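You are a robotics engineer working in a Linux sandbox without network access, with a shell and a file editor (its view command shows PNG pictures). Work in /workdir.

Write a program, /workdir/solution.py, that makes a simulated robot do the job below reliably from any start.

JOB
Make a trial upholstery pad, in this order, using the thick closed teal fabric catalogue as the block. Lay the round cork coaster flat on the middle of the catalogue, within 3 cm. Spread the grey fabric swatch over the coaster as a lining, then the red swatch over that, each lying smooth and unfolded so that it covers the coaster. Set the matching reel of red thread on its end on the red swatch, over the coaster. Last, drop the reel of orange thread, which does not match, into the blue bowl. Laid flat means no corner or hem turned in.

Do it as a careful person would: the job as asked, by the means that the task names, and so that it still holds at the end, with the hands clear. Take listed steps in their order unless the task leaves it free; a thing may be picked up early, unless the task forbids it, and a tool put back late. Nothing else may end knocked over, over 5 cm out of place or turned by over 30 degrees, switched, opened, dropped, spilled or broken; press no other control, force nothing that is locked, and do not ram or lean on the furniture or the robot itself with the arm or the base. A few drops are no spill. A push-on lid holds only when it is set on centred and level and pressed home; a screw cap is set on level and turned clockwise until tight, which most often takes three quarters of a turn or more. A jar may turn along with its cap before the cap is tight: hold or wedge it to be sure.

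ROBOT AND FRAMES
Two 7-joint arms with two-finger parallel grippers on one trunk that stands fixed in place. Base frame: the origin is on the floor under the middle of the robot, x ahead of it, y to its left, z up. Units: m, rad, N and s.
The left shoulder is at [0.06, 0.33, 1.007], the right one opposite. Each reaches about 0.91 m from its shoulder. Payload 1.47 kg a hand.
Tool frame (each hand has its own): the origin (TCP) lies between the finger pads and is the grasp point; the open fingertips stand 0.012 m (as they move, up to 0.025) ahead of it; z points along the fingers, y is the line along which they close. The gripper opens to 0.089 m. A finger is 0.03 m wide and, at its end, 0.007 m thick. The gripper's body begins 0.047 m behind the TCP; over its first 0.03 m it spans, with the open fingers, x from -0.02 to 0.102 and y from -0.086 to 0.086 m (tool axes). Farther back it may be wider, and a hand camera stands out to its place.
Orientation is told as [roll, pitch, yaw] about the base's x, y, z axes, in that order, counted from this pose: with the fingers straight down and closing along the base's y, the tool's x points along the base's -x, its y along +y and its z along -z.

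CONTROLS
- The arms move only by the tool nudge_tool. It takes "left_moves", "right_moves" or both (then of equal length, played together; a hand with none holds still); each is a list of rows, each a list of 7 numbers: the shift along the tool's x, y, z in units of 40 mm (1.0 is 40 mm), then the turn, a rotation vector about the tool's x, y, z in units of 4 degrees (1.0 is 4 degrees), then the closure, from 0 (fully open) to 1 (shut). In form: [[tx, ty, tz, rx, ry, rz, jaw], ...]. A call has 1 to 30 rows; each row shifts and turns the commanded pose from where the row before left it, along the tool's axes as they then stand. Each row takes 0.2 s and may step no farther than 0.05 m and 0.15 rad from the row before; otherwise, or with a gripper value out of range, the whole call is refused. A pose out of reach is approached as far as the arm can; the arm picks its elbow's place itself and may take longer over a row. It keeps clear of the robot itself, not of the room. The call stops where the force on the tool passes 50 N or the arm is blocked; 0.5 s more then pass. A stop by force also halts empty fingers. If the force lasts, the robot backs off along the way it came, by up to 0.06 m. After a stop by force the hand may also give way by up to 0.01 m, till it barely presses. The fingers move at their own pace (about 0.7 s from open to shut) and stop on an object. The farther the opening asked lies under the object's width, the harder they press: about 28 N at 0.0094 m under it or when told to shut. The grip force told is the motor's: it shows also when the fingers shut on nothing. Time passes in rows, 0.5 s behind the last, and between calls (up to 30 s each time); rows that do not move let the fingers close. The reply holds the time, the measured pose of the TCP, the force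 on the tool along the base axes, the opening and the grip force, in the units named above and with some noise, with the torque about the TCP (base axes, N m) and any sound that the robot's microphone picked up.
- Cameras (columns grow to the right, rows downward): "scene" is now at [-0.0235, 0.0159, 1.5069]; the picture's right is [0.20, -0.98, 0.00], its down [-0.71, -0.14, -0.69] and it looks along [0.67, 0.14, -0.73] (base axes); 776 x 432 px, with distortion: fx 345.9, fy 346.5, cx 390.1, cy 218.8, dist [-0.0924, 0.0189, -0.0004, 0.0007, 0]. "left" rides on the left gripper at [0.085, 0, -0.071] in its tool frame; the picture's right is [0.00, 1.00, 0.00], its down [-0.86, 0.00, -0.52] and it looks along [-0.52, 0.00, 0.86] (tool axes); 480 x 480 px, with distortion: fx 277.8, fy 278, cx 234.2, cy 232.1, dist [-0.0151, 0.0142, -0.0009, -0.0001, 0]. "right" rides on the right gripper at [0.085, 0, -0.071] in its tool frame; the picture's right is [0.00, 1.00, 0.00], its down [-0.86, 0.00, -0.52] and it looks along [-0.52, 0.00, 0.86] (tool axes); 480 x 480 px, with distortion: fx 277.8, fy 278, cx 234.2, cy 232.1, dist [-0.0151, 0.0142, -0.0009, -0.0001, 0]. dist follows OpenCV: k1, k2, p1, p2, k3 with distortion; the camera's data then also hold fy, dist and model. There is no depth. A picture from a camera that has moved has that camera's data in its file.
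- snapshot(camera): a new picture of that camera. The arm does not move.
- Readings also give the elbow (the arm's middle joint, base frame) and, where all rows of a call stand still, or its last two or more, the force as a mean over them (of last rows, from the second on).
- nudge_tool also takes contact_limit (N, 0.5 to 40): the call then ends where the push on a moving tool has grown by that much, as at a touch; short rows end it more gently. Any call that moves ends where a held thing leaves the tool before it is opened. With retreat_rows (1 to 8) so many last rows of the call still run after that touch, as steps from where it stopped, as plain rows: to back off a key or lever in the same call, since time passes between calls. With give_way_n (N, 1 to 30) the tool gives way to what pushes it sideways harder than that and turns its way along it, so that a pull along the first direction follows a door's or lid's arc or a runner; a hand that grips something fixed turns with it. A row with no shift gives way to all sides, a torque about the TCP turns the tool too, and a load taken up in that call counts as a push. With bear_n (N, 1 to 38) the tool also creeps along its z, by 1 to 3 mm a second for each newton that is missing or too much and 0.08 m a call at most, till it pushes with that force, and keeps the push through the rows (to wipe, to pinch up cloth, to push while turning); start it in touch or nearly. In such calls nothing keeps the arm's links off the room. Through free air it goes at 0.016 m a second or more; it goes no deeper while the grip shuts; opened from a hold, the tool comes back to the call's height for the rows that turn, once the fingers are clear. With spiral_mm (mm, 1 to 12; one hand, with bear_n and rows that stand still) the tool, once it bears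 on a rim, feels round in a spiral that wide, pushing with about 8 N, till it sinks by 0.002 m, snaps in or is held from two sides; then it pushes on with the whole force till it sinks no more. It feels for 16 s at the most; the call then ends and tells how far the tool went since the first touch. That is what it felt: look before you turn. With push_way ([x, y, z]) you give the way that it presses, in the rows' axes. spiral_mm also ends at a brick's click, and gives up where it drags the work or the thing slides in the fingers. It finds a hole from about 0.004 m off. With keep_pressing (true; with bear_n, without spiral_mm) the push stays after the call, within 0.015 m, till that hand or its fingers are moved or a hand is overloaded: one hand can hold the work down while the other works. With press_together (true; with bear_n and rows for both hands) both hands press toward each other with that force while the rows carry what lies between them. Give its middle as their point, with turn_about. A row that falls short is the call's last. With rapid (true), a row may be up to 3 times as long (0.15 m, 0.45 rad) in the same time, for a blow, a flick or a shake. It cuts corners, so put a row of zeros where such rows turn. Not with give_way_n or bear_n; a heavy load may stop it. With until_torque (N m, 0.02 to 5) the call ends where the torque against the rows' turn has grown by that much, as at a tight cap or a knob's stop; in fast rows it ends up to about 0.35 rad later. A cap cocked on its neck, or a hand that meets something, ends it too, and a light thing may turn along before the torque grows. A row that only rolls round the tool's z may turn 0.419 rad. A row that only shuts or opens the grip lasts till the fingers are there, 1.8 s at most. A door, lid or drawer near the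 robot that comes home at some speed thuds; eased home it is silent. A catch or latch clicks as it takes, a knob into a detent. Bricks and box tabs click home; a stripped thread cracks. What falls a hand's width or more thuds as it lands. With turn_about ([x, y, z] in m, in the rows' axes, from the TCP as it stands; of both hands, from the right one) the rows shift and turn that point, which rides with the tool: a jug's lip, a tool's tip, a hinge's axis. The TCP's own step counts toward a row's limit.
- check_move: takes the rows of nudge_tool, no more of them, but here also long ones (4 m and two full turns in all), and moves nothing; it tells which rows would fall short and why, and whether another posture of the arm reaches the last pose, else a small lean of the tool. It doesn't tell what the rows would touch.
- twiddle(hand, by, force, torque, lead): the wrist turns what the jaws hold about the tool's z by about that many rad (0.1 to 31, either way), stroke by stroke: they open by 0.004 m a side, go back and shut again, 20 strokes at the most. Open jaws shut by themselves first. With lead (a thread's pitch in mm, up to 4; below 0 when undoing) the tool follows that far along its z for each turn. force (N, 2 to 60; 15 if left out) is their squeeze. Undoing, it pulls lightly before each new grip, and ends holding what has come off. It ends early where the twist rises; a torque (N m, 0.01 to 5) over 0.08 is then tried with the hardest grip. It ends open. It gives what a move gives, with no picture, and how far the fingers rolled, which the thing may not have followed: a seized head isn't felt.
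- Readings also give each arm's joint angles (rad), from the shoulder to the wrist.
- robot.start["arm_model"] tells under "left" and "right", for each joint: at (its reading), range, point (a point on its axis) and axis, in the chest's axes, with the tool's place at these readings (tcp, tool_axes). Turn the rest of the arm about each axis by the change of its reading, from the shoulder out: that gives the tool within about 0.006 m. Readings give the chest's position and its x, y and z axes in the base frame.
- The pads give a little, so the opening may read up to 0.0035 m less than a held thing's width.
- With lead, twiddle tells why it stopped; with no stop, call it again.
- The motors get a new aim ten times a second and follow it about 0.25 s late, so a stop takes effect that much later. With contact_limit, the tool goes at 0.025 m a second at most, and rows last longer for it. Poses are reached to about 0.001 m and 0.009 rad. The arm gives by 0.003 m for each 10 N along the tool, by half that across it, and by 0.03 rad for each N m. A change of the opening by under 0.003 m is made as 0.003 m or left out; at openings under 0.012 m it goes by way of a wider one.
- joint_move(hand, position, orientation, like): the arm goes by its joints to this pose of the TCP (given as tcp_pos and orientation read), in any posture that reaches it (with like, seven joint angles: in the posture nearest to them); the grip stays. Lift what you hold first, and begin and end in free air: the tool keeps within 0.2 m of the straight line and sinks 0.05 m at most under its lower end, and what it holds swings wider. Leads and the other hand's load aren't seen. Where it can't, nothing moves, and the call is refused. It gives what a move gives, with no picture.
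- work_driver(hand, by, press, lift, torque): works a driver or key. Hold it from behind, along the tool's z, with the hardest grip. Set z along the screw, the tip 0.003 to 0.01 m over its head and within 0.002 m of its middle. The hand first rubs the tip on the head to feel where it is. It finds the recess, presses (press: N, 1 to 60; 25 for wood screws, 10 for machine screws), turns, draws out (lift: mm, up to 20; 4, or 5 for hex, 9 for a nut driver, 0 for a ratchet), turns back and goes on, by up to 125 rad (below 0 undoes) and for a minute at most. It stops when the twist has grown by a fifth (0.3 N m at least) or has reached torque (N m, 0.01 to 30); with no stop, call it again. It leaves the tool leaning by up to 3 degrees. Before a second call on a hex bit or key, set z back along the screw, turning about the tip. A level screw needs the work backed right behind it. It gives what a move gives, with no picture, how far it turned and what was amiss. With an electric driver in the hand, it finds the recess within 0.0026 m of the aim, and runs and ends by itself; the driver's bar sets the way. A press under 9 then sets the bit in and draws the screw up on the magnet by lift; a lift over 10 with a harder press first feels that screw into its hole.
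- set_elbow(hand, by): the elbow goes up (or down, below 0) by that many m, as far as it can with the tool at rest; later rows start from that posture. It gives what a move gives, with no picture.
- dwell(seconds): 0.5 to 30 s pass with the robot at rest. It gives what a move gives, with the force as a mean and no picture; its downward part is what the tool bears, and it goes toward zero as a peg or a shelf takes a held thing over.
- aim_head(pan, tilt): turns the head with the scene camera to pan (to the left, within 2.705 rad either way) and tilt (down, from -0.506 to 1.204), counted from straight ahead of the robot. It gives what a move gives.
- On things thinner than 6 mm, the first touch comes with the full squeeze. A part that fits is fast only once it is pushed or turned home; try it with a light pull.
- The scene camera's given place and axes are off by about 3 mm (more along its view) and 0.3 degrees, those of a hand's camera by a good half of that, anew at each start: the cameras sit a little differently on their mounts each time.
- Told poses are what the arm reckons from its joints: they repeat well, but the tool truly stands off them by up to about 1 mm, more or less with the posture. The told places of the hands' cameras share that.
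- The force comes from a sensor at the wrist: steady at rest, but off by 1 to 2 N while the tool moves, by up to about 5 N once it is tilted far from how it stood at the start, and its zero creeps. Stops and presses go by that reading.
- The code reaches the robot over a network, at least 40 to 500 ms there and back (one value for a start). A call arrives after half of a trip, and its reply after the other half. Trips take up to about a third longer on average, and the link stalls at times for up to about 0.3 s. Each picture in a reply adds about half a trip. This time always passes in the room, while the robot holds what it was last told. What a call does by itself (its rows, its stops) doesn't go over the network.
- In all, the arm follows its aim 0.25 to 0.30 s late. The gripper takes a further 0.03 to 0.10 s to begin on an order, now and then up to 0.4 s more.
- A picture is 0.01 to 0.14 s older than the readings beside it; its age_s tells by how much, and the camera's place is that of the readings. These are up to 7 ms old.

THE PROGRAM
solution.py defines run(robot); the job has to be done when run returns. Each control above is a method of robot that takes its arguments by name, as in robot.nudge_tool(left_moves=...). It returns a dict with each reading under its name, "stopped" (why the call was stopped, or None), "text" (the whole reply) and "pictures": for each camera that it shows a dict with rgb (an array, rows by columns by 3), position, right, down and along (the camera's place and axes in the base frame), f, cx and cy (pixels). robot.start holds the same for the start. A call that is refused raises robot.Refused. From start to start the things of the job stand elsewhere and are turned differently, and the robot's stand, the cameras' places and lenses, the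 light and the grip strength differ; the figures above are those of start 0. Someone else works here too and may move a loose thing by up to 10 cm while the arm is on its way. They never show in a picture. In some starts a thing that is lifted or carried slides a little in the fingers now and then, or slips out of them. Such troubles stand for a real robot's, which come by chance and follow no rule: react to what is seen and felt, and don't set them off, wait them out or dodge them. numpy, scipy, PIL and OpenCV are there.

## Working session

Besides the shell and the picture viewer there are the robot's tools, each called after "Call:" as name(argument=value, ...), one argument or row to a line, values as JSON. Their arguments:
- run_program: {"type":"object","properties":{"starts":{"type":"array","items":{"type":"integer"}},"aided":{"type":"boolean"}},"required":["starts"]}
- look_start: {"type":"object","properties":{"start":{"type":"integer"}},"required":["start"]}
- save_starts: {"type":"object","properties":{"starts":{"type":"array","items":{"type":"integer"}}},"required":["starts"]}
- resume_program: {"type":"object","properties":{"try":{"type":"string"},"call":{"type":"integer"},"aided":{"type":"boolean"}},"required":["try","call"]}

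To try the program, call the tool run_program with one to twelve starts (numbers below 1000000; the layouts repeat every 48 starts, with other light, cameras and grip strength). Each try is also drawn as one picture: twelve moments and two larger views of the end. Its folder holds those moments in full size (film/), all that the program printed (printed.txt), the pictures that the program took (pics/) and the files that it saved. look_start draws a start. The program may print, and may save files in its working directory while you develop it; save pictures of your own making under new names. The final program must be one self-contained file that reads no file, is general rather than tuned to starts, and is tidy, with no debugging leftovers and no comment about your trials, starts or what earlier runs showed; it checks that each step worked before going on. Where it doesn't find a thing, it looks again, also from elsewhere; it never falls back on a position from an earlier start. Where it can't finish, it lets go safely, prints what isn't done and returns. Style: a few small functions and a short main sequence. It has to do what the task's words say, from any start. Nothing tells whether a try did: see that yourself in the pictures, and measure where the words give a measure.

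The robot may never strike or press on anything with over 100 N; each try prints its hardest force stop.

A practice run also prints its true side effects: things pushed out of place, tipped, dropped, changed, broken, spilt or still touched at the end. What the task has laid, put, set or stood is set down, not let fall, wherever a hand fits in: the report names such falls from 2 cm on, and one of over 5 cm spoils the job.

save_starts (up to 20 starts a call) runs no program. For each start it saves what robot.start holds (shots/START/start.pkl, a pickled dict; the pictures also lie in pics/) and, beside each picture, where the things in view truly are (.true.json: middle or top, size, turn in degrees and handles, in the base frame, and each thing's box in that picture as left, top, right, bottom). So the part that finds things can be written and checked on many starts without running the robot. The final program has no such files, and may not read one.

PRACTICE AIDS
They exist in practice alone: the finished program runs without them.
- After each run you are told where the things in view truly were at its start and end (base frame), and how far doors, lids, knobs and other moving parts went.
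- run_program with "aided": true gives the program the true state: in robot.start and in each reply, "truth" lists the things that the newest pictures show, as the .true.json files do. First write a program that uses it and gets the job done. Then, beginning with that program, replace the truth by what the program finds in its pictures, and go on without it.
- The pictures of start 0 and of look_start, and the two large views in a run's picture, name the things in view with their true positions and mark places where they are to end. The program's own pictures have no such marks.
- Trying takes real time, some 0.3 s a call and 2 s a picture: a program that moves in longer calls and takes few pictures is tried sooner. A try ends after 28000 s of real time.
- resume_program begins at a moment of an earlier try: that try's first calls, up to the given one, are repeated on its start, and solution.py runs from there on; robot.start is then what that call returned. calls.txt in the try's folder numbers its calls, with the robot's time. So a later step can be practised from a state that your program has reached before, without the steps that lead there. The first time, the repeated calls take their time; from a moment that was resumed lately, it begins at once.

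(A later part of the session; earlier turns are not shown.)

View /workdir/view/t.jpg

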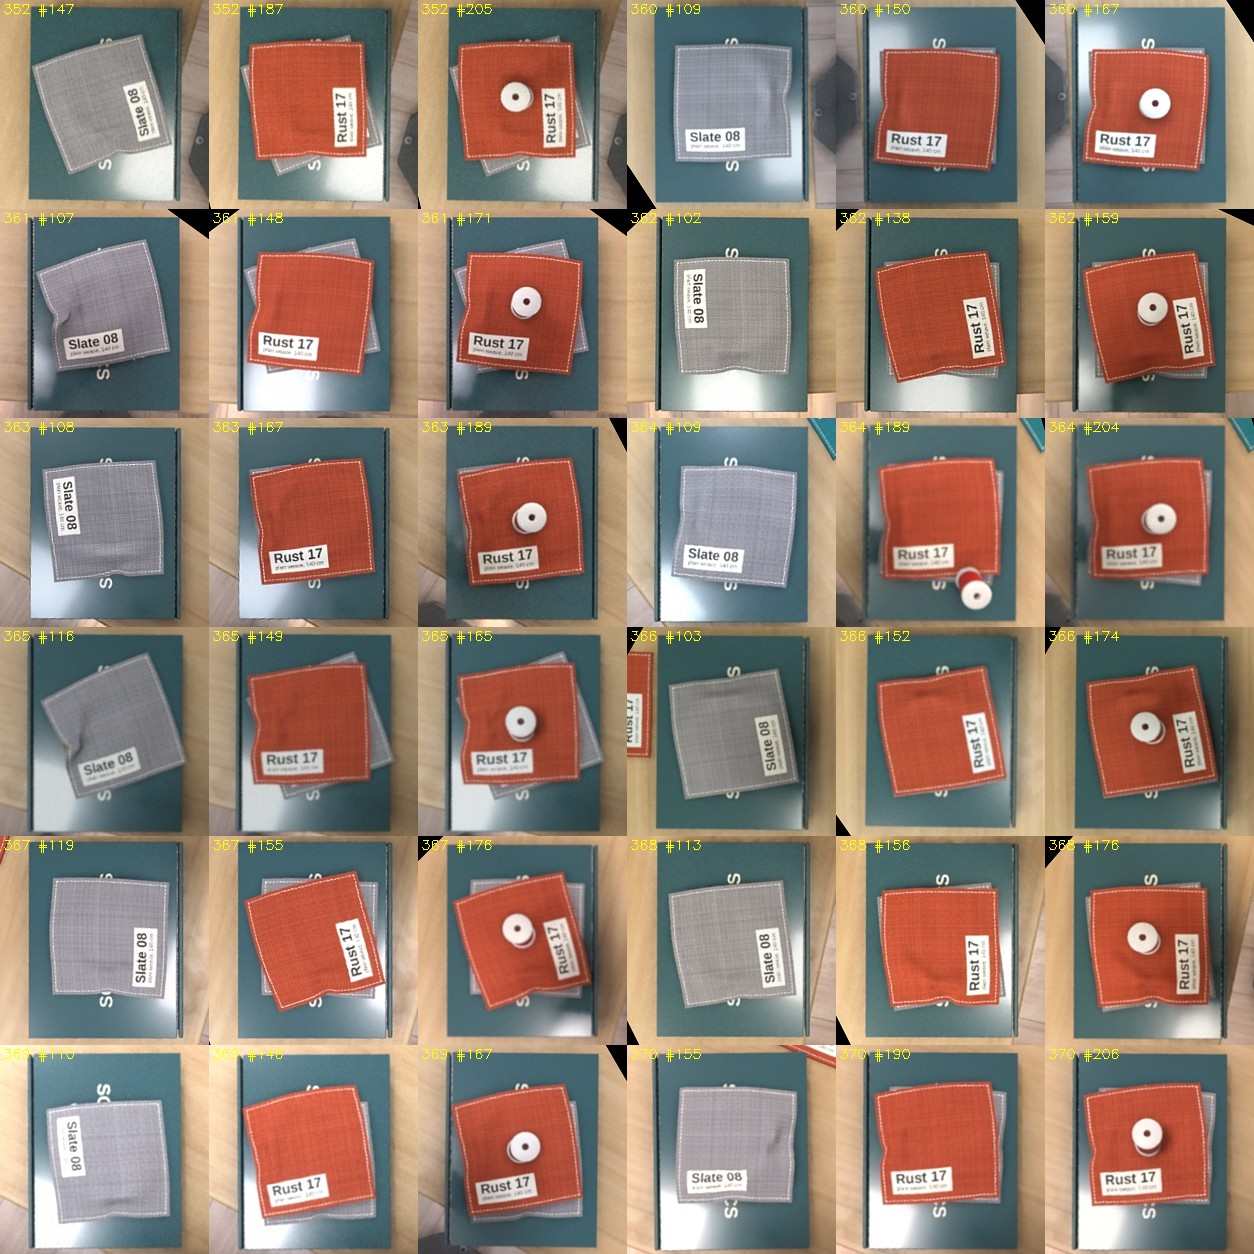

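```bash
cd /workdir && python3 - <<'EOF'
import cv2,glob,numpy as np
T=[]
for r,n in (('361',107),('365',116),('365',165)):
    f=glob.glob(f'runs/103_start{r}/pics/{n:03d}_*.png')[0]; im=cv2.imread(f)[50:290,120:360]
    im=cv2.resize(im,(430,430),interpolation=cv2.INTER_CUBIC); cv2.putText(im,f'{r} {n}',(4,18),0,0.6,(0,255,255),2); T.append(im)
cv2.imwrite('view/t.jpg',np.hstack(T),[1,92])
EOF
```

```text
(no output)
```

View /workdir/view/t.jpg

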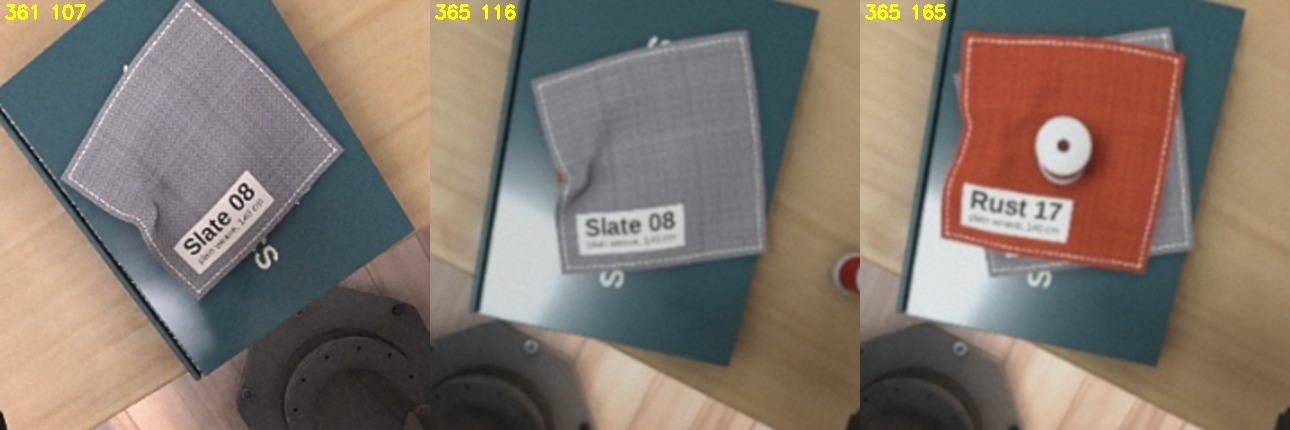

